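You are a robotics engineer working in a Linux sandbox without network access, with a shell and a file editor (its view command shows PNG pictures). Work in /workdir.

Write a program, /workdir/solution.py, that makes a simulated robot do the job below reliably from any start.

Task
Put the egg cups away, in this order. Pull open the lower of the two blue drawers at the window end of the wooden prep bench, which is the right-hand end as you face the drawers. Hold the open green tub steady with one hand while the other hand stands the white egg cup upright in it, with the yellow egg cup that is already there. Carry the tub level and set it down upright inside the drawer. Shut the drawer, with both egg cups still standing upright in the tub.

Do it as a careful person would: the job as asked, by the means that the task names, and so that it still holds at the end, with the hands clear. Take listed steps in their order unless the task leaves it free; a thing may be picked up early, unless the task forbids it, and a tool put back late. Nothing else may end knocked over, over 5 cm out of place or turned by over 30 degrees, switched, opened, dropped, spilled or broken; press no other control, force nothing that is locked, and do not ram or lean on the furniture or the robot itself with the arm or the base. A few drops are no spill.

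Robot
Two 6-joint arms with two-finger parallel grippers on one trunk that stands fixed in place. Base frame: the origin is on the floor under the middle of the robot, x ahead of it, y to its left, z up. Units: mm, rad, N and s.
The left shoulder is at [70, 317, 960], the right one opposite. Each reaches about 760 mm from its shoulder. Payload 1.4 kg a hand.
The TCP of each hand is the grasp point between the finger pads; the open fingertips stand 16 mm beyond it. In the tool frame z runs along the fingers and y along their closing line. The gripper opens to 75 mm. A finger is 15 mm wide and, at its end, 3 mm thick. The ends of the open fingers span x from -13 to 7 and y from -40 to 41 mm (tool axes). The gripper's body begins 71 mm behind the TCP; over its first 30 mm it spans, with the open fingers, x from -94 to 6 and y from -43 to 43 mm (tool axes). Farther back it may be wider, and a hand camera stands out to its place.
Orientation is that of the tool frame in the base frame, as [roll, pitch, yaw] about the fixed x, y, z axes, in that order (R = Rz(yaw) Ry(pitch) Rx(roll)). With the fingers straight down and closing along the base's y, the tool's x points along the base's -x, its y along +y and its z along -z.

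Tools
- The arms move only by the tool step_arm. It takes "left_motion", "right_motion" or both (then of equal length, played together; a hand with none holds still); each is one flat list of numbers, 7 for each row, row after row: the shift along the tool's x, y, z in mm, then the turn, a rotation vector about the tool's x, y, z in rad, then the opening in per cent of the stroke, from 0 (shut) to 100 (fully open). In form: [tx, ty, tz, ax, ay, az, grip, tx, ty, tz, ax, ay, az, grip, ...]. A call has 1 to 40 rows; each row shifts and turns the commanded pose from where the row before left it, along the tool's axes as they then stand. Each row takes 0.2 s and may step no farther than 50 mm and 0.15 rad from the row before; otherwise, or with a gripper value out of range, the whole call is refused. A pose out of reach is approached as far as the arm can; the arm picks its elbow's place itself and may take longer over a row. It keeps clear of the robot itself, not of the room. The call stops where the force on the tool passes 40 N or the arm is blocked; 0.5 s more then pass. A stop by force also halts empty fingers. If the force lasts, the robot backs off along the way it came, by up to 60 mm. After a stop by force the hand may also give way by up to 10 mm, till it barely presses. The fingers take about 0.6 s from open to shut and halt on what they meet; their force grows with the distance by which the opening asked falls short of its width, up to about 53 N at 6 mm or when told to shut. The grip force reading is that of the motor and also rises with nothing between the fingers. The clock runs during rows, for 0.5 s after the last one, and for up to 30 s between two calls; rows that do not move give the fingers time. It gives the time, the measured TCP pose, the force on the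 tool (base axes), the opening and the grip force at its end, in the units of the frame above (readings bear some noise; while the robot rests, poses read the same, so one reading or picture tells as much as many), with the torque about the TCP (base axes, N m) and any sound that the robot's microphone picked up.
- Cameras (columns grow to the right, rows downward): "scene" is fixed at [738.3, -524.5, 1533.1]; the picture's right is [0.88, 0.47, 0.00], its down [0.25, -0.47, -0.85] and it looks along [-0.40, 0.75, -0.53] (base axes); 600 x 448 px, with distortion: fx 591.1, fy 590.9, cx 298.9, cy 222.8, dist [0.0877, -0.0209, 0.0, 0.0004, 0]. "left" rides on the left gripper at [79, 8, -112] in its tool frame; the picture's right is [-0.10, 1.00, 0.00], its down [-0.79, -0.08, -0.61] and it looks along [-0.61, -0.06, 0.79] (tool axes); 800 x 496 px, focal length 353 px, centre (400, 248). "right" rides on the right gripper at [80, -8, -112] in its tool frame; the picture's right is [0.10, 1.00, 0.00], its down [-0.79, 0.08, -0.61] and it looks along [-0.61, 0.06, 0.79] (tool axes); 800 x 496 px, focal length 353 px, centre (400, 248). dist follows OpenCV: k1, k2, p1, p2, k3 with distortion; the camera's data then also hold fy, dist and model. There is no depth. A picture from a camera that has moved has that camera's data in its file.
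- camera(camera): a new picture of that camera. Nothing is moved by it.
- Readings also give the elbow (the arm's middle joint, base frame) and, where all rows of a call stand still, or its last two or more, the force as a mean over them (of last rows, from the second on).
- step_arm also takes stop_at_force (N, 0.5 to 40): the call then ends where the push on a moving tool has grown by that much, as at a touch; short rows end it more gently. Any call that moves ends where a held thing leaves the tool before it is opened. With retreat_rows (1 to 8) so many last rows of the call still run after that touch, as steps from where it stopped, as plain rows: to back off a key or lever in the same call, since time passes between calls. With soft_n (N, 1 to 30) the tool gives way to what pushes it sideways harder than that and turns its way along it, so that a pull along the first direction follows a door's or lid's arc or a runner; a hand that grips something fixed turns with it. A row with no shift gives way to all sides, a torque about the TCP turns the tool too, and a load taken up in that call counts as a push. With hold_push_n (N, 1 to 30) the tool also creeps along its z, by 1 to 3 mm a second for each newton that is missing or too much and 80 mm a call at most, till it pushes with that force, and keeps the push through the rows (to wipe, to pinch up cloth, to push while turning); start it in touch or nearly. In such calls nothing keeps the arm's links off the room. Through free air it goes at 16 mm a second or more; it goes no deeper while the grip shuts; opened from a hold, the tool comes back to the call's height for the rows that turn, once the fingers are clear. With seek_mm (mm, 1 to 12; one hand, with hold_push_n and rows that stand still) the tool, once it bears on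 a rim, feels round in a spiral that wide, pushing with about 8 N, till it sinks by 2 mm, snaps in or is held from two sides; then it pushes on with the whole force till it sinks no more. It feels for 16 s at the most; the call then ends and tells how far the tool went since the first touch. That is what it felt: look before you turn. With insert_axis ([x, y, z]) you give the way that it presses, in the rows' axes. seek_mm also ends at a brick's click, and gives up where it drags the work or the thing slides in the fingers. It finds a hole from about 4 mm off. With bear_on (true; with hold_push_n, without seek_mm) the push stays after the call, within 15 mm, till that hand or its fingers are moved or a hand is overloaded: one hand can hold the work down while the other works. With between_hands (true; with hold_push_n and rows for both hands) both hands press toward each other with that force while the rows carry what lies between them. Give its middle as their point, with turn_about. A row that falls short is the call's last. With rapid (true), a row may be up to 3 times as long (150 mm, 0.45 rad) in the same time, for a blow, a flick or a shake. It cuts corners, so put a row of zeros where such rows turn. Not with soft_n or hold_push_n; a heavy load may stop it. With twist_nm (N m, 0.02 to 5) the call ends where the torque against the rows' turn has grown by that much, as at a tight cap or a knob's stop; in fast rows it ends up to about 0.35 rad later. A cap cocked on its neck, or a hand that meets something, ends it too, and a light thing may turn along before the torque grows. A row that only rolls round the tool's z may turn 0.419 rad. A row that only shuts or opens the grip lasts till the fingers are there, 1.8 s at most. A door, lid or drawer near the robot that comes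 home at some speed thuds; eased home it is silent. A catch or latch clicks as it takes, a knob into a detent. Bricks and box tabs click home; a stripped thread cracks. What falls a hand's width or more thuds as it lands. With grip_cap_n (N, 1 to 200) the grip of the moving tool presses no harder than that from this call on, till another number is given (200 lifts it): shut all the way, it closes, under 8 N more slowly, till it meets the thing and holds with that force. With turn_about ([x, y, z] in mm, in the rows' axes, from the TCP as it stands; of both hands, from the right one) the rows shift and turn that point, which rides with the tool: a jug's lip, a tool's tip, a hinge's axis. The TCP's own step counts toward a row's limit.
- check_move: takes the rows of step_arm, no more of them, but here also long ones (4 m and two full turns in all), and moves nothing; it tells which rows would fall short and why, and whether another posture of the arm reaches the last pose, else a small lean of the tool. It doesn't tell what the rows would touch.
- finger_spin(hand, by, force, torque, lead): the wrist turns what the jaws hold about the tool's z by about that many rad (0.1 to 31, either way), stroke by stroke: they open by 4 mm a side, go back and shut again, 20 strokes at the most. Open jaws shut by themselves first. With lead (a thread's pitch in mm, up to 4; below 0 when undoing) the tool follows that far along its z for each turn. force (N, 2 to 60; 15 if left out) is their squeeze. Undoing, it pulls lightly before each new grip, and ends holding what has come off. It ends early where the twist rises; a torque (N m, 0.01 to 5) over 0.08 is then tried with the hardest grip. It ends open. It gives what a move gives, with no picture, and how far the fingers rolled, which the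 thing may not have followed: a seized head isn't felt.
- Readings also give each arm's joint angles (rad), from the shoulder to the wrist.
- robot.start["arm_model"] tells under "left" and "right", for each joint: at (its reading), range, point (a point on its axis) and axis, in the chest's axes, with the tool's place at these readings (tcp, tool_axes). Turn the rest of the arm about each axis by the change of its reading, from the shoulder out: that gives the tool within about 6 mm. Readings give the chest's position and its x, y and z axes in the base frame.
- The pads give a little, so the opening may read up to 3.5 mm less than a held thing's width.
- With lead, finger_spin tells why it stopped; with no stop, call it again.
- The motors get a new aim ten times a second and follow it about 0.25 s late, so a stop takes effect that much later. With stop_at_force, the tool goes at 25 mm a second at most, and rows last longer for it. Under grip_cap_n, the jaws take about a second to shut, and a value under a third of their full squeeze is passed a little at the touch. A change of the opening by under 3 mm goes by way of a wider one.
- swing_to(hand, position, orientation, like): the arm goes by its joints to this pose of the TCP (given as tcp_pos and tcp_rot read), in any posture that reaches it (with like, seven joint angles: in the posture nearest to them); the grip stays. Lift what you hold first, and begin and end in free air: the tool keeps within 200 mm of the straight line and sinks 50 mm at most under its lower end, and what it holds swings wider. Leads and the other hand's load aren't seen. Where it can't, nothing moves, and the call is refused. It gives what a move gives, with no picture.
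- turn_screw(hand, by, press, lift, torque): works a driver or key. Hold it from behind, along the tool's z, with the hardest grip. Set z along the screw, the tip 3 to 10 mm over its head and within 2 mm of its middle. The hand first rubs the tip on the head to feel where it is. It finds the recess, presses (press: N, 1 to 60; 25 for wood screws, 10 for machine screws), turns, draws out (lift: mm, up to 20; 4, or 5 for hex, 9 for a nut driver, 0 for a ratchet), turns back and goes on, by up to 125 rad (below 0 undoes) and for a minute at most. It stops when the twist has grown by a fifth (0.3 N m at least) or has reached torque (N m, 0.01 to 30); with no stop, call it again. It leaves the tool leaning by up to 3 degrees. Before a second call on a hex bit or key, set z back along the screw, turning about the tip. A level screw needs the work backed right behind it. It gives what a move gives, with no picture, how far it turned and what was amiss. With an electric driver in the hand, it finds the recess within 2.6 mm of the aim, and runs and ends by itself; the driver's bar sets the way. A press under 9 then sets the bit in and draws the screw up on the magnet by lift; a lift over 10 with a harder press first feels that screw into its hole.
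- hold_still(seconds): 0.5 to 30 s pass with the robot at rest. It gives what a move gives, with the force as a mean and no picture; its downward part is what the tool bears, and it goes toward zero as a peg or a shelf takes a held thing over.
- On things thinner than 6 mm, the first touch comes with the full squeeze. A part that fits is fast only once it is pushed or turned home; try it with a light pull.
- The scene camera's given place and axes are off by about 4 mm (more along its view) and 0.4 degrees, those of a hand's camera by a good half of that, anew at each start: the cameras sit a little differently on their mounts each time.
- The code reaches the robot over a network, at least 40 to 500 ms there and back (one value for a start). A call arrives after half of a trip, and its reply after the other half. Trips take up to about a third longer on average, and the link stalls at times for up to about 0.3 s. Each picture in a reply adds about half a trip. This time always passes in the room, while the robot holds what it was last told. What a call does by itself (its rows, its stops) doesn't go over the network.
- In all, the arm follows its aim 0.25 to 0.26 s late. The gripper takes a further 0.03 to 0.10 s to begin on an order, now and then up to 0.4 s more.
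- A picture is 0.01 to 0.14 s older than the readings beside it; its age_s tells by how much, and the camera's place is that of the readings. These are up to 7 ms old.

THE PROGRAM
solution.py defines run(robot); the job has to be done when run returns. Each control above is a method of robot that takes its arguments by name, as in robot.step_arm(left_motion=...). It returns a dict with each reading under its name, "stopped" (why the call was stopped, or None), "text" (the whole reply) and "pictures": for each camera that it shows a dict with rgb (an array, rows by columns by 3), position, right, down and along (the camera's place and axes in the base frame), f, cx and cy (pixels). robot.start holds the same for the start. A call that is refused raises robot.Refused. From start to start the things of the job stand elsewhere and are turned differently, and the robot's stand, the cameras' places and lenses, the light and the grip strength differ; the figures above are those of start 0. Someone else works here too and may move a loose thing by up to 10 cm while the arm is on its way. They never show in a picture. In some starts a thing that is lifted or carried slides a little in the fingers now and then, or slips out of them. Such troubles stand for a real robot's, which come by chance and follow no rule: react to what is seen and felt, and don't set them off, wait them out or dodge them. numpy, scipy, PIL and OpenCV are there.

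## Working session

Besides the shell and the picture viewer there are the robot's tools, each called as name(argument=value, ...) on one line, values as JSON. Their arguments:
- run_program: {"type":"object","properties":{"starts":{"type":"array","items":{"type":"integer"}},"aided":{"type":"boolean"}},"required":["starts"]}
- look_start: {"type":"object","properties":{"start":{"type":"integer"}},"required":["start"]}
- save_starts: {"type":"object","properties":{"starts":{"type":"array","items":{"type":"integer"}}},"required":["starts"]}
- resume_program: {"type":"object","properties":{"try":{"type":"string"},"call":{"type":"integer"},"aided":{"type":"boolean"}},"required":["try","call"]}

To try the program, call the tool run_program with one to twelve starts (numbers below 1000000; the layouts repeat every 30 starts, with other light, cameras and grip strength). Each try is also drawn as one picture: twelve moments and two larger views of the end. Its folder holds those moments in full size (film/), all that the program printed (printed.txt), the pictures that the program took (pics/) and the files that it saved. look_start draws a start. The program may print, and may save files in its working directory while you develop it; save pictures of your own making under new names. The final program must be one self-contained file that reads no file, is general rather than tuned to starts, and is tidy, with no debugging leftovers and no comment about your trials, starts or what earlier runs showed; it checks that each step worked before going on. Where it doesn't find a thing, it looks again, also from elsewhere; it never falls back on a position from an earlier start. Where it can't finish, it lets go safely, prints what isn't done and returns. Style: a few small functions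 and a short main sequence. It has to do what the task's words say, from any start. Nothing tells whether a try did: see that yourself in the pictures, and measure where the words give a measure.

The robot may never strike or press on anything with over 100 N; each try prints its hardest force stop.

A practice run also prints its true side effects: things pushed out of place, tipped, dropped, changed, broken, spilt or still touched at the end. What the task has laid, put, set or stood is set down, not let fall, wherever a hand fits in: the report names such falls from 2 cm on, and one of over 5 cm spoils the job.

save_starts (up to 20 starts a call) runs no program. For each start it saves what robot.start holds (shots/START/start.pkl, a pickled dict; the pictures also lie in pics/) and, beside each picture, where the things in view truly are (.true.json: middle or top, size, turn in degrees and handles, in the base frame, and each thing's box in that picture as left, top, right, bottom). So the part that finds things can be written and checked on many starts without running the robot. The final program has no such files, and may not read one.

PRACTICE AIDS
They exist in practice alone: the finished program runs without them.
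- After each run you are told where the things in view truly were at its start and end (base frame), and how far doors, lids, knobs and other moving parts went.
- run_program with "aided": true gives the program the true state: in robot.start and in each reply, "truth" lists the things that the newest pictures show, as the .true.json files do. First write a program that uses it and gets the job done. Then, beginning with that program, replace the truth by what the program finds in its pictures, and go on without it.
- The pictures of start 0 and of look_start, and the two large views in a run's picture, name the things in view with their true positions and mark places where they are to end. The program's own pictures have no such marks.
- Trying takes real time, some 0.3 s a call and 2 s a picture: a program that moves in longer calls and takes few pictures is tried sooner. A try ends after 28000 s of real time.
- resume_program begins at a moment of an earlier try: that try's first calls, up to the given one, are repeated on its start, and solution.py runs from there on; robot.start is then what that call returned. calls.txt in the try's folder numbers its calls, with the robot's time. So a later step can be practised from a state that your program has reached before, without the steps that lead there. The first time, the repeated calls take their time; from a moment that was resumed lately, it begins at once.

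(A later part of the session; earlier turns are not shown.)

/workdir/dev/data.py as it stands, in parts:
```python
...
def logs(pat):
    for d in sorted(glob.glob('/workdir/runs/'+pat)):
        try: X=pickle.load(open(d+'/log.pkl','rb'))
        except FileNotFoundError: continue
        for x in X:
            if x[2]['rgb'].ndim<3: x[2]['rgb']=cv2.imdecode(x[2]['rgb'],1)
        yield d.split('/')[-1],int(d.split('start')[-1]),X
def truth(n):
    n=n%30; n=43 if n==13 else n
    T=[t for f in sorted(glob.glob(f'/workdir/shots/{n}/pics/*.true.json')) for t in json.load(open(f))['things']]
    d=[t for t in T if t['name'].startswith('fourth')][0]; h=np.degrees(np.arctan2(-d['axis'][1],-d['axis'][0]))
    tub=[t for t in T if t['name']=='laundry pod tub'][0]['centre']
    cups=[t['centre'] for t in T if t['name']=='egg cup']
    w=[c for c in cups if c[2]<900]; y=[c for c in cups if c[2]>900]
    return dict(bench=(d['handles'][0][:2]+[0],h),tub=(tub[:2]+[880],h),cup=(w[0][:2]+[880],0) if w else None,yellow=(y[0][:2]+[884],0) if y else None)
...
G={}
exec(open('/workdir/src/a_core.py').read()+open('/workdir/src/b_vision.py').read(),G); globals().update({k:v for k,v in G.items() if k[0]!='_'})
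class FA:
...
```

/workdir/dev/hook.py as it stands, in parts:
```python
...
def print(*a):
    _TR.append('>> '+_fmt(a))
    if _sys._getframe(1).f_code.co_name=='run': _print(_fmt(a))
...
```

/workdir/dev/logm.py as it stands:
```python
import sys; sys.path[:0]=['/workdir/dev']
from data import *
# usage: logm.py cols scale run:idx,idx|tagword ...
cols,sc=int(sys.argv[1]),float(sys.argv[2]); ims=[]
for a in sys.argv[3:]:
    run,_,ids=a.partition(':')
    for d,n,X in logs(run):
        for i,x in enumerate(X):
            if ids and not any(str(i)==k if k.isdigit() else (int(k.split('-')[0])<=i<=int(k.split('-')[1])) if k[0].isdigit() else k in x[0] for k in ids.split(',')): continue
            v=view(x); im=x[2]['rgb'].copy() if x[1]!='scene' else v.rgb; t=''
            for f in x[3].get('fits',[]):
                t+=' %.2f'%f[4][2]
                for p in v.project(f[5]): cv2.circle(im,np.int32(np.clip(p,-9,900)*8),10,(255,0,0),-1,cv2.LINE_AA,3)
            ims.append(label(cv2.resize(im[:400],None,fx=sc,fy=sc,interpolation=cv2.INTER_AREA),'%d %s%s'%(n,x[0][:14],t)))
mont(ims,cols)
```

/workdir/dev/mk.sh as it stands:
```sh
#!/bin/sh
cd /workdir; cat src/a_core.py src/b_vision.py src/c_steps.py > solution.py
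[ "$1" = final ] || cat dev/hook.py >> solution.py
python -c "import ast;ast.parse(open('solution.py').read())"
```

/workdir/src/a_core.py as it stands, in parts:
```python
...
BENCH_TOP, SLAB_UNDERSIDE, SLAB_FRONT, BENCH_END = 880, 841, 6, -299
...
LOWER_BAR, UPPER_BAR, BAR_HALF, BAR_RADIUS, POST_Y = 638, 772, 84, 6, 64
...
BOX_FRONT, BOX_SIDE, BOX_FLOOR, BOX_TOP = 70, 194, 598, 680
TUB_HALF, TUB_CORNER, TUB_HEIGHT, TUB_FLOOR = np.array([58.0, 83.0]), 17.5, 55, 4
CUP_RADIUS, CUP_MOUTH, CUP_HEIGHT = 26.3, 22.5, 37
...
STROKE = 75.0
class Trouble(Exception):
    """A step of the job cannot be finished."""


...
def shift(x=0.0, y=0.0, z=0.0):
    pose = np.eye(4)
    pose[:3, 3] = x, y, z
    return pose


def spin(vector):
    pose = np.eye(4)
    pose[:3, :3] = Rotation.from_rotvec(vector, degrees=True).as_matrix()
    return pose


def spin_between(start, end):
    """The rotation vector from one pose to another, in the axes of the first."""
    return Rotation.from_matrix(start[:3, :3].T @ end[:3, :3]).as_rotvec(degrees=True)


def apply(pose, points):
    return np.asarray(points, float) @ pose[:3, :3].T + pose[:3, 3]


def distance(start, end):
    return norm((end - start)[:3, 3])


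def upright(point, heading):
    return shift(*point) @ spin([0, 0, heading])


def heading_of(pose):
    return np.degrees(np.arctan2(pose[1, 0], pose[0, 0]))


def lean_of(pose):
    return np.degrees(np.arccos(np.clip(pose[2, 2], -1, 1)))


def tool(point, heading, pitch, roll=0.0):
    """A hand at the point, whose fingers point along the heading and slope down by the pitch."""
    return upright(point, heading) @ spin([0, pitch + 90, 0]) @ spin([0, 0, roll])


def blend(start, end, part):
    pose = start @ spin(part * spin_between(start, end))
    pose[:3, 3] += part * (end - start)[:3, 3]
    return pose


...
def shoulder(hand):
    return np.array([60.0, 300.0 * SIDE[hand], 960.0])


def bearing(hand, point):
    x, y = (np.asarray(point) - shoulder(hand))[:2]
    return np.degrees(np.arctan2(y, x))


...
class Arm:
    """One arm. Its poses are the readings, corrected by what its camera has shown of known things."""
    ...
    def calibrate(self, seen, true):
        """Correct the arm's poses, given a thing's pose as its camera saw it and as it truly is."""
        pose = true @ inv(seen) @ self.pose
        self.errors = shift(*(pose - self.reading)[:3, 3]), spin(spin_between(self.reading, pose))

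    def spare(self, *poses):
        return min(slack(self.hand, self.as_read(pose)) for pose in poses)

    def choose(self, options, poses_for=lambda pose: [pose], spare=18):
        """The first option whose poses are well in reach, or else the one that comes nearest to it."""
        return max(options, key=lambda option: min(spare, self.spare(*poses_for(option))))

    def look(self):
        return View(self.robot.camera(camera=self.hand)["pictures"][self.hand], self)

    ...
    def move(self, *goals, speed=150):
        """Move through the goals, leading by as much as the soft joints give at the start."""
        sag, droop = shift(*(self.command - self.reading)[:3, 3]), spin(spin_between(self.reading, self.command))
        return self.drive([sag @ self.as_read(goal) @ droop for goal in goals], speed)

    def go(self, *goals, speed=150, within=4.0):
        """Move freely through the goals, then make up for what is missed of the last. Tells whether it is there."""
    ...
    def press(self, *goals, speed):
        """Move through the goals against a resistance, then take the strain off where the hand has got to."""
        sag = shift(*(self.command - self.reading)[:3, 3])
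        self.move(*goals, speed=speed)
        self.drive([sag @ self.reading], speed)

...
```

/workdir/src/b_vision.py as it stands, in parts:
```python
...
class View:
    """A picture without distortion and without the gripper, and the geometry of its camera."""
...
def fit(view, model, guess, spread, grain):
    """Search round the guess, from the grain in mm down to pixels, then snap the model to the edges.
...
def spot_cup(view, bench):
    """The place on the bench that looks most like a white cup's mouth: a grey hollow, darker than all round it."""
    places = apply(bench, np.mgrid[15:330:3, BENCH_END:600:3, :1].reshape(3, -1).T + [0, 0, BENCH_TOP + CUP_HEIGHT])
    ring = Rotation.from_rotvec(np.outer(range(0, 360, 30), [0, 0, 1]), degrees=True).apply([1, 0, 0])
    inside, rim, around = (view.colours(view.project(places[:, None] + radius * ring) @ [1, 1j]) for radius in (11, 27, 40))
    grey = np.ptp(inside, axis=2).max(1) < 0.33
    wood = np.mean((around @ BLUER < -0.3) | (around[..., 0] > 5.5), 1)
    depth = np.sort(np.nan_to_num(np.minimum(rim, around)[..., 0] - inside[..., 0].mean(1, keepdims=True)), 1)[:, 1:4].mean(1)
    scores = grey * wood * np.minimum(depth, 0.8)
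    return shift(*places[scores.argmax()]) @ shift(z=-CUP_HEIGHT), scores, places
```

View /workdir/dev/m.png

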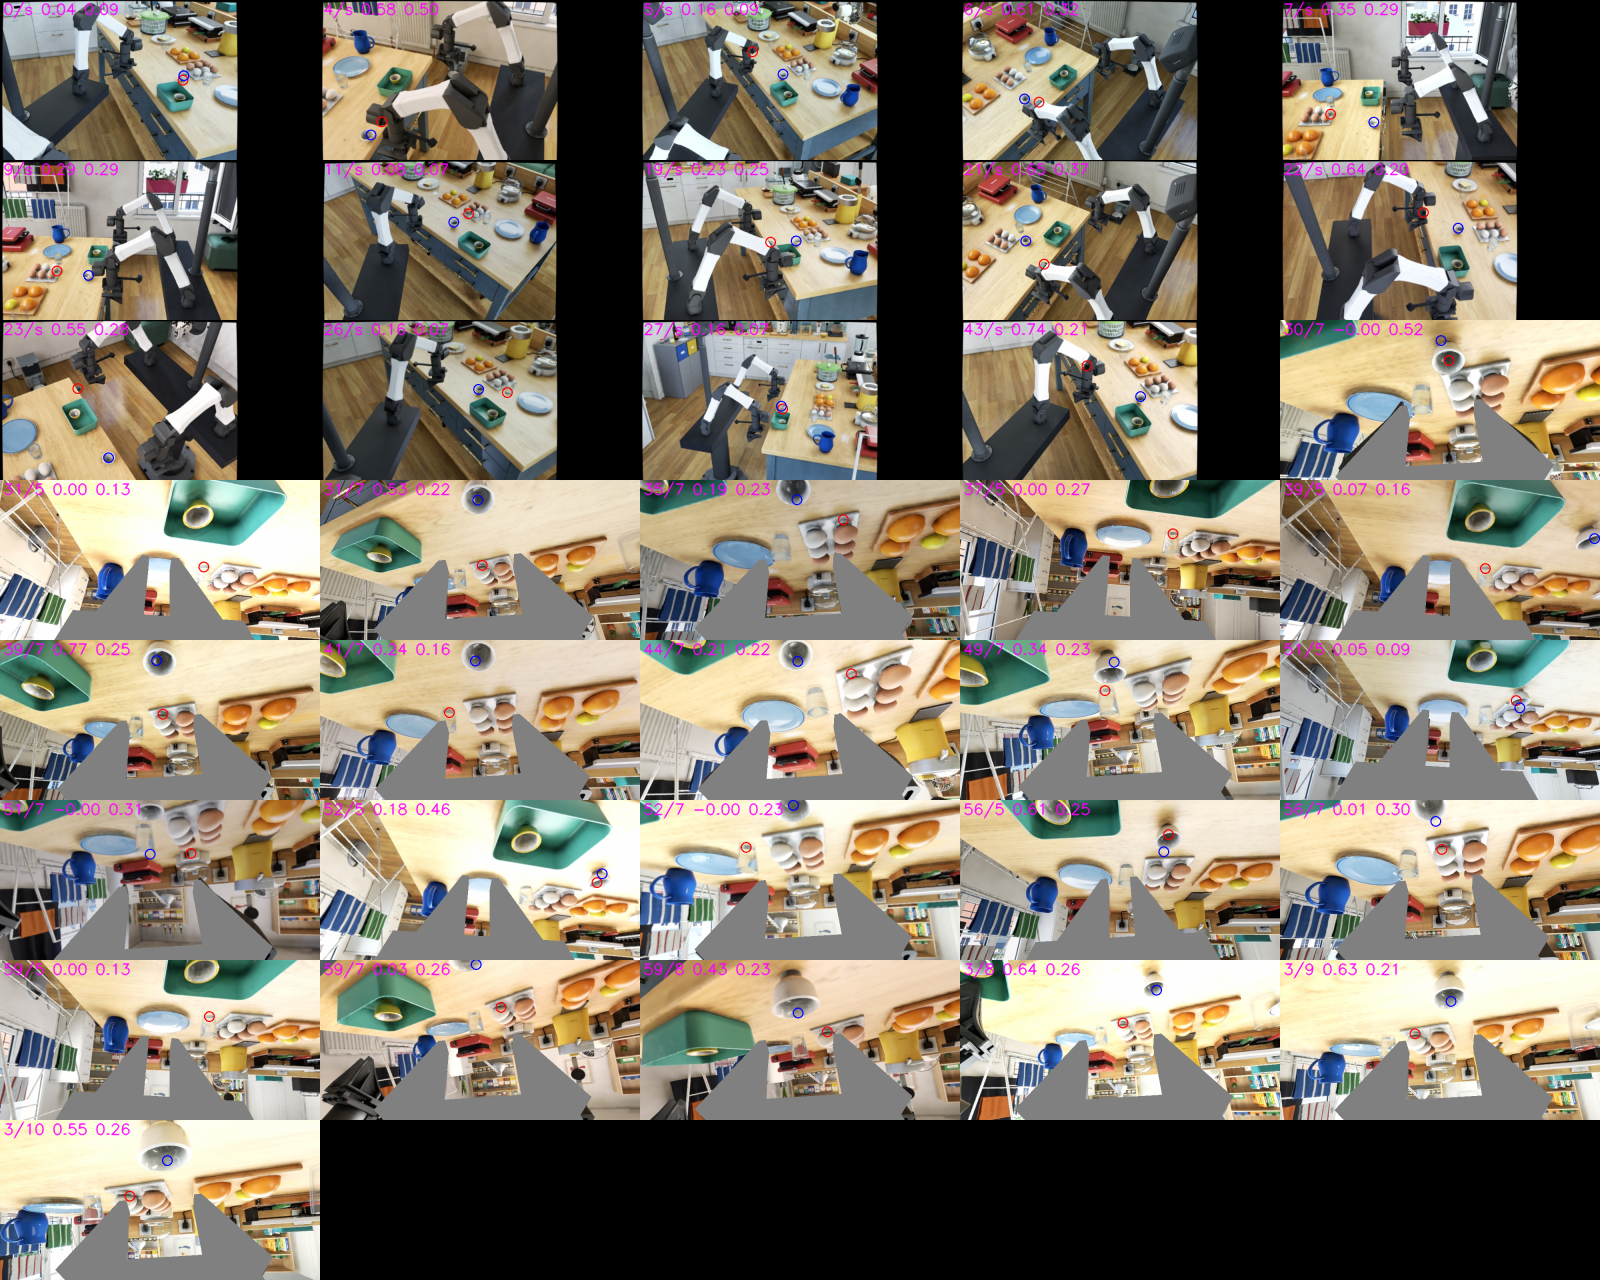

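```bash
cd /workdir && cp -r src dev/src_v1 && python - <<'E'
s=open('src/b_vision.py').read()
s=s.replace("return shift(*places[scores.argmax()]) @ shift(z=-CUP_HEIGHT), scores, places","return shift(*places[scores.argmax()]) @ shift(z=-CUP_HEIGHT), scores.max()")
open('src/b_vision.py','w').write(s)
s=open('src/a_core.py').read()
s=s.replace('''    """A step of the job cannot be finished."""
''','''    """A step of the job has not worked."""


def check(condition, trouble):
    if not condition:
        raise Trouble(trouble)


def retry(step, *args):
    """Take a step, and take it anew a few times where it does not work."""
    for _ in range(3):
        try:
            return step(*args)
        except Trouble as trouble:
            print("Trying again:", trouble)
    return step(*args)
''')
open('src/a_core.py','w').write(s)
E
cat > src/c_steps.py <<'E'


# ---------------------------------------------------------------- the drawer

PULL, PULL_NEEDED, TUB_PINCH, TUB_FLARE, CUP_PINCH = 370, 290, 40, 5.6, 33
HANDOVER, MEETING = upright([450, 40, 905], 5), upright([450, -10, 905], 40)


def vantage(arm, point, away, heading=None, steepest=53):
    """A pose from which the hand's camera sees the point clear of the fingers, from so far away."""
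    heading = bearing(arm.hand, point) if heading is None else heading
    back = shift(0.34 * away - 79, -8 * arm.side, 112 - 0.94 * away)
    return arm.choose([tool(point, heading, pitch) @ back for pitch in range(steepest + 5, 31, -3)])


def find_bench(arms):
    for turn in 0, 20, -20:
        for arm in arms:
            arm.go(shift(z=0 if turn else 110) @ arm.pose, shift(x=abs(turn)) @ arm.home @ spin([0, 0, turn]), within=15)
        fits = [fit(arm.look(), bench_model, upright([520, 80, 0], 15), [70, 220, 7, 22, 2.5, 2.5], 40) for arm in arms]
        (_, first, _), (_, second, _) = fits
        if min(matches for *_, matches in fits) > 0.6 and distance(first, second) < 110:
            bench = blend(first, second, 0.5)
            for arm, (seen, *_) in zip(arms, fits):
                arm.calibrate(seen, bench)
            return bench
    raise Trouble("the bench's drawers were not found")


class Drawer:
    """The lower drawer at the bench's right-hand end, worked by the nearer arm."""

    def __init__(self, arms, bench):
        self.arm = min(arms, key=lambda arm: norm(bench[:3, 3] - shoulder(arm.hand)))
        self.bench, self.pulled, self.bar_limit, self.errors = bench, 0, PULL, self.arm.errors

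    def bar(self, pulled):
        grips = [self.bench @ tool([-pulled, 0, LOWER_BAR], 0, pitch, 90 * self.arm.side) for pitch in range(42, 97, 2)]
        return self.arm.choose(grips, spare=8)

    def side_wall(self, pulled):
        return self.bench @ tool([self.bar_limit - 90 - pulled, BOX_SIDE * self.arm.side, BOX_TOP - 12], 0, 72)

    def slide(self, hold, goal, speed):
        """Take hold, slide the drawer towards the goal as far as the arm reaches, and let go."""
        arm = self.arm
        check(arm.go(hold(self.pulled), speed=60) and 6 < arm.grip(0) < 24, "the hand missed the drawer")
        start, path = arm.pose, [hold(pulled) for pulled in np.linspace(self.pulled, goal, 28)[1:]]
        arm.press(*itertools.takewhile(lambda pose: arm.spare(pose) > 5, path), speed=speed)
        self.pulled -= (arm.pose - start)[:3, 3] @ self.bench[:3, 0]
        held = arm.width > 6
        print("pulled", self.pulled, arm.width)
        arm.grip(arm.width + 25)
        arm.move(arm.pose @ shift(z=-110))
        check(held, "the drawer slipped from the fingers")

    def slide_from_above(self, hold, goal, speed):
        arm, grip = self.arm, hold(self.pulled)
        arm.errors, arm.opening = self.errors, 38 if hold == self.bar else 60
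        arm.go(shift(z=270) @ grip @ shift(z=-20), grip @ shift(z=-110), grip @ shift(z=-45))
        arm.look()
        self.slide(hold, goal, speed)

    def sight(self):
        seen, _, matches = fit(self.arm.look(), bench_model, self.bench, [12, 12, 7, 3, 2.5, 2.5], 14)
        check(matches > 0.5, "the drawer's handle is not where it should be")
        self.arm.calibrate(seen, self.bench)
        self.errors = self.arm.errors

    def leave(self):
        self.arm.go(self.bench @ shift(-max(self.pulled - 40, 170), 0, 900) @ spin(spin_between(self.bench, self.arm.pose)), self.arm.home, within=15)

    def open(self):
        arm, grip = self.arm, self.bar(0)
        arm.opening = 40
        arm.move(self.bench @ tool([-170, 0, 900], 0, 65, 63 * arm.side), grip @ shift(z=-120))
        self.sight()
        arm.go(grip @ shift(z=-45), speed=80)
        self.sight()
        self.slide(self.bar, PULL + 25, 80)
        self.bar_limit = self.pulled
        if self.pulled < PULL_NEEDED:
            arm.move(shift(x=40, z=160) @ arm.pose)
            self.slide_from_above(self.side_wall, PULL, 60)
        arm.go(shift(x=40, z=160) @ arm.pose, arm.home, within=15)
        arm.look()
        check(self.pulled > PULL_NEEDED - 15, "the drawer is not open far enough")

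    def shut(self):
        arm = self.arm
        if self.pulled > self.bar_limit + 20:
            self.slide_from_above(self.side_wall, self.bar_limit - 20, 50)
            arm.move(shift(z=130) @ arm.pose)
        self.slide_from_above(self.bar, -30, 55)
        self.sight()
        arm.go(self.bench @ tool([-170, 0, 900], 0, 65, 63 * arm.side), arm.home, within=15)

    def place_for_tub(self, arm):
        """Where the tub goes: with room for the hand in front of it and behind it, and in the arm's reach."""
        backs = np.linspace((self.pulled - 196) / 2, max(self.pulled - 240, 48), 6)
        return arm.choose([self.bench @ shift(-back, -25, BOX_FLOOR) for back in backs], lambda tub: [wall_grip(arm, tub, 38)])


# ---------------------------------------------------------------- the tub

def wall_grip(arm, tub, pitch):
    wall = shift(0, (TUB_HALF[1] - 0.5) * arm.side, TUB_PINCH) @ spin([-TUB_FLARE * arm.side, 0, 0])
    return tub @ wall @ tool([0, 0, 0], 0, pitch)


def carry(arm, *poses, speed=90, within=6):
    return arm.go(*[pose @ inv(arm.load) for pose in poses], speed=speed, within=within)


def see_tub(view, guess, spread, grain):
    seen, level, matches = fit(view, tub_model, guess, spread, grain)
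    check(matches > 0.6, "the tub is not where it should be")
    return seen, level


def find_tub(robot, arm, bench):
    guess, spread = bench @ shift(120, 0, BENCH_TOP), [80, 110, 3, 12, 0.5, 0.5]
    _, tub, matches = fit(View(robot.camera(camera="scene")["pictures"]["scene"]), tub_model, guess, spread, 14)
    if matches > 0.6:
        return tub
    arm.go(vantage(arm, guess[:3, 3], 420), within=15)
    return see_tub(arm.look(), guess, spread, 14)[1]


def pinch_tub(arm, tub, stow, held=False):
    """Look at the tub from near by, and pinch the end wall on the arm's side."""
    arm.opening = 30
    arm.go(vantage(arm, apply(tub, [0, 35 * arm.side, 40]), 250, heading_of(tub)), within=10)
    seen, level = see_tub(arm.look(), tub, [40, 40, 7, 8, 2.5, 2.5], 14)
    tub = tub if held else level
    arm.calibrate(seen, tub)
    pitch = arm.choose(range(50, 35, -2), lambda p: [wall_grip(arm, pose, p) for pose in (shift(z=35) @ tub, *stow)])
    grip = wall_grip(arm, tub, pitch)
    arm.go(shift(z=35) @ grip @ shift(z=-25))
    arm.calibrate(see_tub(arm.look(), tub, [4, 4, 4, 1.5, 1.5, 1.5], 5)[0], tub)
    arm.go(grip @ shift(z=-22), grip, speed=50, within=3)
    arm.load = inv(arm.pose) @ tub
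    print("pitch", pitch, "width", arm.grip(0))
    track(arm)
    return tub


def track(arm):
    held = arm.pose @ arm.load
    seen, _, matches = fit(arm.look(), tub_model, held, [5, 5, 5, 3, 3, 3], 5)
    print("track", matches, (inv(held) @ seen)[:3, 3], spin_between(held, seen), "lean", lean_of(seen))


def fetch_tub(robot, left, right, bench, stow):
    tub = find_tub(robot, left, bench)
    arm = max((right, left), key=lambda arm: min(0, arm.spare(wall_grip(arm, tub, 36))))
    try:
        lifted = shift(z=25) @ pinch_tub(arm, tub, [stow] if arm is right else [])
    except Trouble:
        arm.go(shift(z=60) @ arm.pose, arm.home, within=15)
        raise
    carry(arm, lifted)
    track(arm)
    if arm is left:
        carry(left, lifted @ shift(x=-150), HANDOVER)
        track(left)
        pinch_tub(right, left.pose @ left.load, [stow], held=True)
        left.grip(30)
        left.load = None
        left.move(left.pose @ shift(z=-30), shift(z=50) @ left.pose @ shift(z=-70), speed=70)
        left.go(left.home, within=15)
        lifted = right.pose @ right.load
    carry(right, lifted @ shift(x=-60), MEETING)
    track(right)


# ---------------------------------------------------------------- the cup

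def find_cup(arm, bench):
    for across in 250, 50, 450:
        arm.go(vantage(arm, apply(bench, [130, across, BENCH_TOP]), 400), within=15)
        cup, likeness = spot_cup(arm.look(), bench)
        print("spot", cup[:3, 3], likeness)
        if likeness > 0.33:
            return cup
    raise Trouble("the white egg cup was not found")


def fetch_cup(arm, bench):
    arm.opening = STROKE
    cup = find_cup(arm, bench)
    for away in 230, 150:
        arm.go(vantage(arm, apply(cup, [0, 0, CUP_HEIGHT]), away), within=10)
        view = arm.look()
        spot, likeness = spot_cup(view, bench)
        print("spot", spot[:3, 3], likeness)
        check(likeness > 0.33 and distance(spot, cup) < 60, "the white egg cup is not where it was")
        seen, cup, _ = fit(view, cup_model, spot, [12, 12, 6, 1, 1, 1], 6)
    arm.calibrate(seen, cup)
    point = apply(cup, [0, 0, CUP_PINCH])
    heading = bearing(arm.hand, point)
    grip = arm.choose([tool(point, heading, pitch) for pitch in range(50, 35, -2)], lambda g: [g, shift(z=25) @ g])
    print("spare", arm.spare(grip))
    arm.go(shift(z=12) @ grip @ shift(z=-35), grip, speed=50, within=2.5)
    arm.look()
    arm.load = inv(arm.pose) @ upright(cup[:3, 3], heading)
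    if not 44 < arm.grip(0, 25) < 58:
        arm.grip(STROKE)
        arm.move(shift(z=60) @ arm.pose @ shift(z=-20), speed=70)
        raise Trouble("the hand missed the white egg cup")
    lifted = shift(z=25) @ arm.pose @ arm.load
    carry(arm, lifted, lifted @ shift(x=-40, z=45))
    arm.look()


def stand_cup(left, right):
    track(right)
    tub = right.pose @ right.load
    place = upright([0, 41, TUB_FLOOR], bearing("left", tub[:3, 3]) - heading_of(tub))
    for offset, spread in (shift(-90, 0, 120), [15, 15, 10, 4, 2.5, 2.5]), (shift(-10, 0, 65), [4, 4, 4, 1.5, 1.5, 1.5]):
        carry(left, tub @ place @ offset)
        left.calibrate(see_tub(left.look(), tub, spread, spread[0] * 0.8)[0], tub)
    pose = tub @ place
    carry(left, pose @ shift(z=55), pose @ shift(z=14), speed=50, within=2.5)
    fit(left.look(), tub_model, tub, [4, 4, 4, 1.5, 1.5, 1.5], 5)
    left.press(pose @ shift(z=-10) @ inv(left.load), speed=25)
    print("down", (inv(pose) @ left.pose @ left.load)[:3, 3])
    left.grip(left.width + 9)
    left.load = None
    left.move(shift(z=55) @ left.pose @ shift(z=-12), speed=50)
    left.go(vantage(left, apply(tub, [0, 0, 40]), 260), within=10)
    count_cups(left, tub)
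    left.go(left.home, within=15)
    track(right)


def count_cups(arm, tub):
    view = arm.look()
    seen, _ = see_tub(view, tub, [15, 15, 10, 4, 2.5, 2.5], 12)
    fits = [fit(view, cup_in_tub_model, seen @ shift(0, y, TUB_FLOOR), [12, 12, 1, 1, 0.01, 0.01], 7) for y in (-25, 41)]
    print("cups", [[(inv(seen) @ cup)[:3, 3], matches] for cup, _, matches in fits])


def stow_tub(arm, stow, bench):
    clear = shift(*min(0, -95 - (inv(bench) @ stow)[0, 3]) * bench[:3, 0]) @ stow
    carry(arm, clear @ shift(-15, 0, MEETING[2, 3] - BOX_FLOOR), clear @ shift(z=110), stow @ shift(z=45), stow @ shift(z=15))
    track(arm)
    arm.press(stow @ shift(z=-14) @ inv(arm.load), speed=30)
    print("down", (inv(stow) @ arm.pose @ arm.load)[:3, 3])
    arm.grip(24)
    arm.load = None
    arm.move(shift(z=40) @ arm.pose, shift(z=100) @ clear @ inv(stow) @ arm.pose, speed=70)
    arm.go(vantage(arm, apply(stow, [0, 0, 40]), 260, heading_of(stow), steepest=68), within=10)
    count_cups(arm, stow)
    arm.go(shift(z=120) @ arm.pose, arm.home, within=15)


def run(robot):
    left, right = Arm(robot, "left"), Arm(robot, "right")
    try:
        bench = find_bench((left, right))
        drawer = Drawer((left, right), bench)
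        drawer.open()
        stow = drawer.place_for_tub(right)
        retry(fetch_tub, robot, left, right, bench, stow)
        retry(fetch_cup, left, bench)
        stand_cup(left, right)
        if drawer.arm is right:
            right.errors = drawer.errors
        stow_tub(right, stow, bench)
        drawer.shut()
    except Trouble as trouble:
        print("Not done:", trouble)
E
python - <<'E'
import sys; sys.path[:0]=['/workdir/dev']
from data import *
exec(open('/workdir/src/c_steps.py').read(),G)
class R: 
    start={h+k:v for h in('left','right') for k,v in(('_tcp_pos',[0,0,0]),('_tcp_rot',[0,0,0]),('_gripper_width',75))}
L,Rr=Arm(R,'left'),Arm(R,'right')
print(G['wall_grip'](Rr,np.eye(4),50)[:3,1],G['wall_grip'](L,np.eye(4),50)[:3,1])
for n in(1,9,17,2,4,10,7,8,29,0,5,11,13,14):
    B=upright(*truth(n)['bench']); d=G['Drawer']((L,Rr),B)
    p=max(q for q in range(0,400,5) if all(d.arm.spare(d.bar(z))>5 for z in range(15,q,15)))-30
    d.pulled=d.bar_limit=p; o=[]
    if p<290: o=[round(d.arm.spare(d.side_wall(q))) for q in range(p-20,371,20)]; d.pulled=345
    s=d.place_for_tub(Rr); print(n,d.arm.hand,p,o,(inv(B)@s)[:3,3],[round(Rr.spare(G['wall_grip'](Rr,s,k))) for k in(36,40,45,50)])
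E
```

```text
[0.  1.  0.1] [ 0.   1.  -0.1]
1 right 270 [186, 167, 148, 129, 109, 89, 69] [-74.5 -25.  598. ] [1, 31, 69, 93]
9 right 270 [183, 164, 146, 128, 109, 89, 69] [-74.5 -25.  598. ] [15, 43, 77, 94]
17 right 270 [187, 168, 149, 129, 109, 89, 70] [-74.5 -25.  598. ] [39, 65, 81, 98]
2 right 315 [] [-59.5 -25.  598. ] [66, 93, 127, 159]
4 right 315 [] [-59.5 -25.  598. ] [83, 109, 141, 161]
10 right 315 [] [-59.5 -25.  598. ] [57, 85, 121, 156]
7 right 360 [] [-82. -25. 598.] [86, 113, 147, 180]
8 right 360 [] [-82. -25. 598.] [101, 127, 159, 168]
29 right 360 [] [-82. -25. 598.] [79, 106, 141, 175]
0 left 365 [] [-108.8  -25.   598. ] [29, 20, 7, -8]
5 left 360 [] [-82. -25. 598.] [50, 41, 29, 14]
11 left 365 [] [-108.8  -25.   598. ] [29, 20, 7, -8]
13 left 360 [] [-112.4  -25.   598. ] [26, 17, 5, -10]
14 left 315 [] [-59.5 -25.  598. ] [24, 16, 3, -12]
```

```bash
cd /workdir && sh dev/mk.sh
```

```text
(no output)
```

run_program(starts=[1,0,7,10], aided=true)

```text
start 1: the program ran to its end; ended at 99 s after 74 calls; force stops 0; side effects: none; picture: runs/010_start1/film.png
truly, at the start (base frame, mm): fourth lower bench drawer from the left middle [712.0, -151.0, 619.0], slid to 0.0 (shut 0.0, open 405.0); egg cup middle [534.0, 141.0, 898.0], turned -120.0 degrees; laundry pod tub middle [570.0, -130.0, 907.0], turned 90.0 degrees; egg cup middle [585.0, -155.0, 902.0], turned 90.0 degrees; third upper bench drawer from the left middle [713.0, 283.0, 754.0], slid to 0.0 (shut 0.0, open 405.0); fourth upper bench drawer from the left middle [713.0, -151.0, 754.0], slid to 0.0 (shut 0.0, open 405.0); third lower bench drawer from the left middle [712.0, 283.0, 619.0], slid to -0.0 (shut 0.0, open 405.0); orange half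 middle [842.0, 258.0, 911.0], turned 90.0 degrees; orange half middle [842.0, 355.0, 911.0], turned 90.0 degrees; egg middle [805.0, 117.0, 913.0], turned -84.0 degrees
truly, at the end (base frame, mm): fourth lower bench drawer from the left middle [371.0, -151.0, 619.0], slid to 341.0 (shut 0.0, open 405.0); egg cup middle [534.0, 141.0, 898.0], turned -120.0 degrees; laundry pod tub middle [570.0, -130.0, 907.0], turned 90.0 degrees; pod tub top [570.0, -130.0, 884.0], turned 90.0 degrees; fourth lower bench drawer from the left top [427.0, -151.0, 598.0], turned -90.0 degrees; egg cup middle [585.0, -155.0, 902.0], turned 90.0 degrees
truly, parts that move: fourth lower bench drawer from the left slides from 0 (shut) to 405 (open) mm: 0 at the start, 0 to 341 on the way, 341 at the end; third upper bench drawer from the left slides from 0 (shut) to 405 (open) mm: 0 at the start, 0 to 0 on the way, 0 at the end; fourth upper bench drawer from the left slides from 0 (shut) to 405 (open) mm: 0 at the start, 0 to 0 on the way, 0 at the end; third lower bench drawer from the left slides from 0 (shut) to 405 (open) mm: -0 at the start, -0 to -0 on the way, -0 at the end
Not done: the tub is not where it should be

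start 0: the program ran to its end; ended at 87 s after 60 calls; force stops 0; side effects: none; picture: runs/010_start0/film.png
truly, at the start (base frame, mm): fourth lower bench drawer from the left middle [646.0, 503.0, 619.0], slid to 0.0 (shut 0.0, open 405.0); egg cup middle [516.0, 639.0, 898.0], turned 95.0 degrees; laundry pod tub middle [530.0, 417.0, 907.0], turned 135.0 degrees; pod tub top [530.0, 417.0, 884.0], turned 135.0 degrees; third upper bench drawer from the left middle [339.0, 810.0, 754.0], slid to 0.0 (shut 0.0, open 405.0); egg cup middle [559.0, 410.0, 902.0], turned 135.0 degrees; third lower bench drawer from the left middle [339.0, 810.0, 619.0], slid to -0.0 (shut 0.0, open 405.0); egg middle [522.0, 758.0, 913.0], turned -39.0 degrees; egg middle [571.0, 708.0, 913.0], turned -37.0 degrees
truly, at the end (base frame, mm): fourth lower bench drawer from the left middle [391.0, 249.0, 619.0], slid to 359.5 (shut 0.0, open 405.0); egg cup middle [516.0, 639.0, 898.0], turned 95.0 degrees; laundry pod tub middle [530.0, 417.0, 907.0], turned 135.0 degrees; pod tub top [530.0, 417.0, 884.0], turned 135.0 degrees; fourth lower bench drawer from the left top [431.0, 288.0, 598.0], turned -45.0 degrees
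truly, parts that move: fourth lower bench drawer from the left slides from 0 (shut) to 405 (open) mm: 0 at the start, 0 to 359.5 on the way, 359.5 at the end; third upper bench drawer from the left slides from 0 (shut) to 405 (open) mm: 0 at the start, 0 to 0 on the way, 0 at the end; third lower bench drawer from the left slides from 0 (shut) to 405 (open) mm: -0 at the start, -0 to -0 on the way, -0 at the end; fourth upper bench drawer from the left slides from 0 (shut) to 405 (open) mm: 0 at the start, 0 to 0 on the way, 0 at the end
Not done: the tub is not where it should be

start 7: the program ran to its end; ended at 202 s after 83 calls; force stops 0; side effects: none; picture: runs/010_start7/film.png
truly, at the start (base frame, mm): fourth lower bench drawer from the left middle [812.0, -101.0, 619.0], slid to 0.0 (shut 0.0, open 405.0); egg cup middle [635.0, 224.0, 898.0], turned 126.0 degrees; laundry pod tub middle [670.0, -80.0, 907.0], turned 90.0 degrees; egg cup middle [685.0, -105.0, 902.0], turned 90.0 degrees; third upper bench drawer from the left middle [813.0, 333.0, 754.0], slid to 0.0 (shut 0.0, open 405.0)
truly, at the end (base frame, mm): fourth lower bench drawer from the left middle [812.0, -101.0, 619.0], slid to 0.5 (shut 0.0, open 405.0); egg cup middle [871.0, -76.0, 620.0], turned 52.0 degrees; laundry pod tub middle [865.0, -111.0, 625.0], turned 89.0 degrees
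truly, parts that move: fourth lower bench drawer from the left slides from 0 (shut) to 405 (open) mm: 0 at the start, 0 to 333.2 on the way, 0.5 at the end; third upper bench drawer from the left slides from 0 (shut) to 405 (open) mm: 0 at the start, 0 to 0 on the way, 0 at the end; fourth upper bench drawer from the left slides from 0 (shut) to 405 (open) mm: 0 at the start, 0 to 0 on the way, 0 at the end; third lower bench drawer from the left slides from 0 (shut) to 405 (open) mm: -0 at the start, -0 to -0 on the way, -0 at the end

start 10: the program ran to its end; ended at 213 s after 99 calls; force stops 1, the hardest at 40 N; side effects: none; picture: runs/010_start10/film.png
truly, at the start (base frame, mm): fourth lower bench drawer from the left middle [762.0, -151.0, 619.0], slid to 0.0 (shut 0.0, open 405.0); egg cup middle [698.0, 172.0, 898.0], turned 119.0 degrees; laundry pod tub middle [620.0, -130.0, 907.0], turned 90.0 degrees; pod tub top [620.0, -130.0, 884.0], turned 90.0 degrees; egg cup middle [635.0, -155.0, 902.0], turned 90.0 degrees; third upper bench drawer from the left middle [763.0, 283.0, 754.0], slid to 0.0 (shut 0.0, open 405.0); fourth upper bench drawer from the left middle [763.0, -151.0, 754.0], slid to 0.0 (shut 0.0, open 405.0)
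truly, at the end (base frame, mm): fourth lower bench drawer from the left middle [762.0, -151.0, 619.0], slid to 0.5 (shut 0.0, open 405.0); egg cup middle [799.0, -137.0, 620.0], turned 50.0 degrees; laundry pod tub middle [791.0, -161.0, 625.0], turned 87.0 degrees
truly, parts that move: fourth lower bench drawer from the left slides from 0 (shut) to 405 (open) mm: 0 at the start, 0 to 336.5 on the way, 0.5 at the end; third upper bench drawer from the left slides from 0 (shut) to 405 (open) mm: 0 at the start, 0 to 0 on the way, 0 at the end; fourth upper bench drawer from the left slides from 0 (shut) to 405 (open) mm: 0 at the start, 0 to 0 on the way, 0 at the end
```

```bash
cd /workdir && for n in 1 0; do grep -n -A14 'pic [0-9]* scene' runs/010_start$n/trace.txt | head -16 | cut -c1-170; done; python dev/logm.py 4 0.42 '010_start1:4-11' '010_start0:4-7'
```

```text
43:  #35 [pic 8 scene] egg[534, 141, 898] t0 y-120.0 lau[570, -130, 907] t0 y90.0 egg[585, -155, 902] t0 y90.0
44-   fit tub_model q 0.94 seen [ 560.6 -110.8  872.9] head 0.3 lean 0.3 d [-41.4  52.1  -7.1]
45-  #36 70.1 r go<pinch_tub<fetch_tub [ 280 -334  696] lag [-223.2 -214.6 -322.3] w 29.7  right hand out of reach, approached as far as the arm can: row 1 (row 1: the ar
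46-  #37 70.9 r go<pinch_tub<fetch_tub [ 280 -334  696] lag [-223.2 -214.6 -322.3] w 29.7  right hand out of reach, approached as far as the arm can: row 1 (row 1: the ar
47-  #38 71.7 r go<pinch_tub<fetch_tub [ 280 -334  696] lag [-223.2 -214.5 -322.3] w 29.7  right hand out of reach, approached as far as the arm can: row 1 (row 1: the ar
48-  #39 72.5 r go<pinch_tub<fetch_tub [ 280 -334  696] lag [-223.2 -214.5 -322.3] w 29.7  right hand out of reach, approached as far as the arm can: row 1 (row 1: the ar
49-  #40 [pic 9 right] egg[534, 141, 898] t0 y-120.0 lau[570, -130, 907] t0 y90.0 egg[585, -155, 902] t0 y90.0
50-   fit tub_model q 0.00 seen [ 564.7 -105.6  880. ] head 0.3 lean 0.0 d [0. 0. 0.]
51-  #41 74.0 r go<fetch_tub<retry [ 280 -334  696] lag [ -18.6  -27.5 -341.2] w 29.7  right hand out of reach, approached as far as the arm can: row 1 (row 1: the arm wo
52-  #42 74.8 r go<fetch_tub<retry [ 280 -334  696] lag [ -18.6  -27.5 -341.2] w 29.7  right hand out of reach, approached as far as the arm can: row 1 (row 1: the arm wo
53-  #43 75.5 r go<fetch_tub<retry [ 280 -334  696] lag [ -18.7  -27.5 -341.2] w 29.7  right hand out of reach, approached as far as the arm can: row 1 (row 1: the arm wo
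54-  #44 76.3 r go<fetch_tub<retry [ 280 -334  696] lag [ -18.7  -27.4 -341.2] w 29.7  right hand out of reach, approached as far as the arm can: row 1 (row 1: the arm wo
55->> Trying again: the tub is not where it should be
56:  #45 [pic 10 scene] egg[534, 141, 898] t0 y-120.0 lau[570, -130, 907] t0 y90.0 egg[585, -155, 902] t0 y90.0
57-   fit tub_model q 0.94 seen [ 560.6 -110.8  872.9] head 0.3 lean 0.3 d [-41.4  52.1  -7.1]
58-  #46 77.9 r go<pinch_tub<fetch_tub [ 280 -334  696] lag [-223.2 -214.5 -322.2] w 29.7  right hand out of reach, approached as far as the arm can: row 1 (row 1: the ar
26:  #21 [pic 5 scene] egg[516, 639, 898] t0 y95.0 lau[530, 417, 907] t0 y135.0
27-   fit tub_model q 0.96 seen [523.9 431.6 880.6] head 44.9 lean 0.2 d [-42.7   7.    0.6]
28-  #22 47.3 l go<pinch_tub<fetch_tub [226  70 655] lag [-241.8 -326.9 -370. ] w 29.7  left hand out of reach, approached as far as the arm can: row 1 (row 1: the arm wo
29-  #23 48.3 l go<pinch_tub<fetch_tub [226  71 655] lag [-242.4 -326.1 -370. ] w 29.7  left hand out of reach, approached as far as the arm can: row 1 (row 1: the arm wo
30-  #24 49.3 l go<pinch_tub<fetch_tub [226  71 655] lag [-242.4 -326.2 -370. ] w 29.7  left hand out of reach, approached as far as the arm can: row 1 (row 1: the arm wo
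31-  #25 50.4 l go<pinch_tub<fetch_tub [226  71 655] lag [-242.3 -326.2 -370. ] w 29.7  left hand out of reach, approached as far as the arm can: row 1 (row 1: the arm wo
32-  #26 [pic 6 left] egg[516, 639, 898] t0 y95.0 lau[530, 417, 907] t0 y135.0
33-   fit tub_model q 0.00 seen [526.5 431.8 880. ] head 44.9 lean 0.0 d [0. 0. 0.]
34-  #27 52.5 l go<fetch_tub<retry [226  71 655] lag [ -74.6 -244.9 -388.8] w 29.7  left hand out of reach, approached as far as the arm can: row 1 (row 1: the arm would 
35-  #28 53.5 l go<fetch_tub<retry [226  71 655] lag [ -74.6 -245.  -388.8] w 29.7  left hand out of reach, approached as far as the arm can: row 1 (row 1: the arm would 
36-  #29 54.6 l go<fetch_tub<retry [226  71 655] lag [ -74.6 -245.  -388.8] w 29.7  left hand out of reach, approached as far as the arm can: row 1 (row 1: the arm would 
37-  #30 55.6 l go<fetch_tub<retry [226  71 655] lag [ -74.5 -245.  -388.7] w 29.7  left hand out of reach, approached as far as the arm can: row 1 (row 1: the arm would 
38->> Trying again: the tub is not where it should be
39:  #31 [pic 7 scene] egg[516, 639, 898] t0 y95.0 lau[530, 417, 907] t0 y135.0
40-   fit tub_model q 0.96 seen [523.9 431.7 880.5] head 44.9 lean 0.2 d [-42.7   7.1   0.5]
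41-  #32 57.6 l go<pinch_tub<fetch_tub [226  70 655] lag [-242.2 -326.5 -369.8] w 29.7  left hand out of reach, approached as far as the arm can: row 1 (row 1: the arm wo
```

View /workdir/dev/m.png

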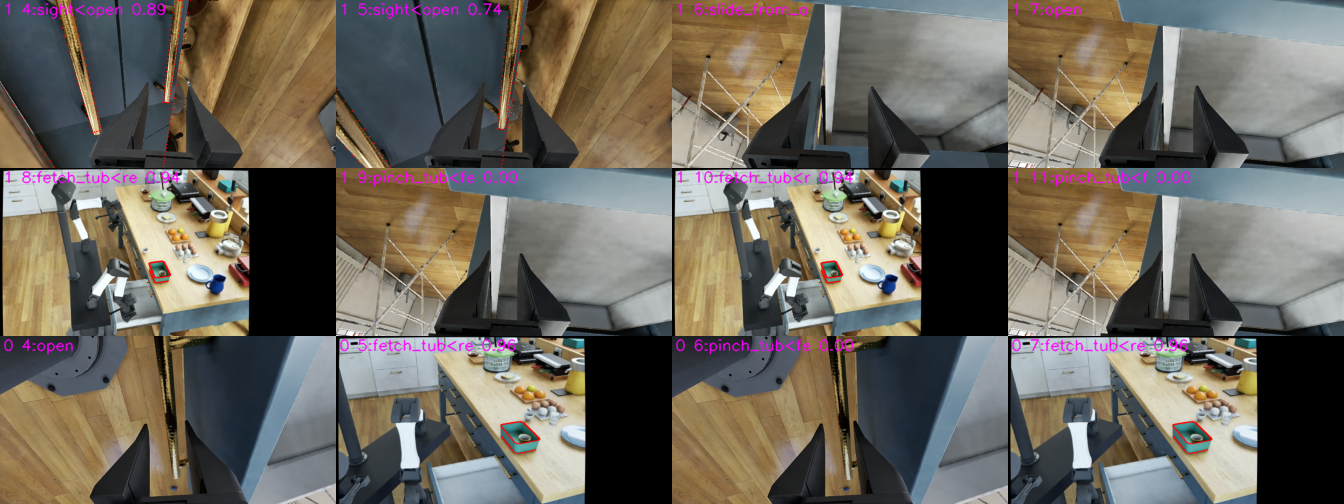

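```bash
cd /workdir && sed -n '14,38p' runs/010_start1/trace.txt | cut -c1-420; sed -n '14,21p' runs/010_start0/trace.txt | cut -c1-420; python - <<'E'
import sys; sys.path[:0]=['/workdir/dev']
from data import *
for d,n,X in logs('010_start[01]'):
    x=X[7 if n==1 else 4]; print({k:v for k,v in x[3]['last'].items() if k.startswith(x[1]) and ('joint' in k or 'tcp' in k or 'elbow' in k)})
E
```

```text
  #10 [pic 4 right] egg[534, 141, 898] t0 y-120.0 lau[570, -130, 907] t0 y90.0 egg[585, -155, 902] t0 y90.0
   fit bench_model q 0.89 seen [ 460.7 -118.3   -5.9] head -1.7 lean 2.9 d [-21.4  39.8  -5.9]
  #11 24.0 r go<open [ 468 -144  671] lag [0.7 1.4 4.3] w 40.1 
  #12 25.0 r go<open [ 465 -146  666] lag [1.4 1.7 3.7] w 40.1 
  #13 [pic 5 right] egg[534, 141, 898] t0 y-120.0 lau[570, -130, 907] t0 y90.0 egg[585, -155, 902] t0 y90.0
   fit bench_model q 0.74 seen [ 497.7 -159.8   -0.3] head -2.2 lean 1.9 d [15.6 -1.6 -0.3]
  #14 28.3 r go<slide<open [ 489 -144  634] lag [-0.8  1.9  2.3] w 40.1 
  #15 29.8 r grip<slide<open [ 491 -145  636] lag [1.5 1.4 4.3] w 11.7 
  #16 36.3 r press<slide<open [ 240 -143  635] lag [28.2 -8.3  4. ] w 11.2 
  #17 38.2 r press<slide<open [ 242 -144  635] lag [3.8 0.8 4.5] w 11.2 
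>> pulled 248.75 11.20
  #18 40.2 r grip<slide<open [ 242 -145  636] lag [ 3.  -0.3  4.9] w 36.4 
  #19 42.4 r slide<open [ 233 -139  738] lag [ 1.7 -1.2 -2.1] w 36.4 
  #20 45.0 r open [ 270 -139  896] lag [-1.2 -0.7 -3.9] w 36.4 
  #21 51.0 r go<slide_from_above<open [ 379 -334  714] lag [-2.1 -0.7  2.1] w 60.4 
  #22 52.1 r go<slide_from_above<open [ 380 -333  708] lag [-1.7  0.4  1.5] w 60.4 
  #23 [pic 6 right] egg[534, 141, 898] t0 y-120.0 lau[570, -130, 907] t0 y90.0 egg[585, -155, 902] t0 y90.0
  #24 54.5 r go<slide<slide_from_above [ 396 -335  666] lag [0.9 0.  2.1] w 60.4 
  #25 56.2 r grip<slide<slide_from_above [ 397 -342  666] lag [ 1.6 -6.7  1.9] w 12.1 
  #26 59.9 r press<slide<slide_from_above [ 295 -341  666] lag [ 24.3 -17.8   2.7] w 12.5 
  #27 61.8 r press<slide<slide_from_above [ 298 -342  666] lag [ 5.  -7.7  2.1] w 12.6 
>> pulled 346.96 12.60
  #28 63.8 r grip<slide<slide_from_above [ 298 -343  666] lag [ 4.8 -8.2  2.1] w 37.6 
  #29 65.0 r slide<slide_from_above<open [ 281 -334  696] lag [ 29.   -7.1 -69.9] w 37.6  right hand out of reach, approached as far as the arm can: row 3 (row 3: the arm would meet the robot's body; short by 8.0 mm and 0.0 rad)
  #30 65.8 r go<open [ 281 -334  696] lag [ -18.   -27.9 -341.3] w 37.6  right hand out of reach, approached as far as the arm can: row 1 (row 1: the arm would meet the robot's body; short by 9.0 mm and 0.0 rad)
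  #10 24.9 l go<slide<open [491 335 642] lag [-0.3 -0.7  4.5] w 40.1 
  #11 26.8 l grip<slide<open [493 335 644] lag [ 2.  -0.4  6.3] w 11.8 
  #12 35.0 l press<slide<open [234  69 643] lag [26.3  9.6  7.8] w 11.7 
  #13 37.2 l press<slide<open [235  71 644] lag [3.  1.3 6.9] w 11.7 
>> pulled 369.42 11.70
  #14 39.0 l grip<slide<open [235  68 640] lag [ 2.3 -1.5  3.3] w 36.7 
  #15 40.5 l slide<open [228  68 654] lag [ 18.3  12.6 -89.3] w 36.7  left hand out of reach, approached as far as the arm can: row 3 (row 3: the arm would meet the robot's body; short by 22.0 mm and 0.0 rad)
  #16 41.6 l go<open [227  69 655] lag [ -73.  -246.5 -389.1] w 36.7  left hand out of reach, approached as far as the arm can: row 1 (row 1: the arm would meet the robot's body; short by 9.0 mm and 0.0 rad)
{'left_tcp_pos': [227.3, 69.1, 654.7], 'left_tcp_rot': [2.887, 0.033, 2.335], 'left_joint angles': [1.054, 0.916, 0.0, 2.04, 0.216, 1.826, 0.257], 'left_elbow': [172.4, 103.5, 1118.9], "left joints allow a turn about the tool's z of": [0.0, -1.745]}
{'right_tcp_pos': [280.9, -334.3, 696.0], 'right_tcp_rot': [-3.112, 0.401, 3.1], 'right_joint angles': [-0.141, 0.541, 0.0, 2.786, -0.588, 1.562, -0.093], 'right_elbow': [215.1, -325.8, 1186.9], "right joints allow a turn about the tool's z of": [0.524, 0.0]}
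```

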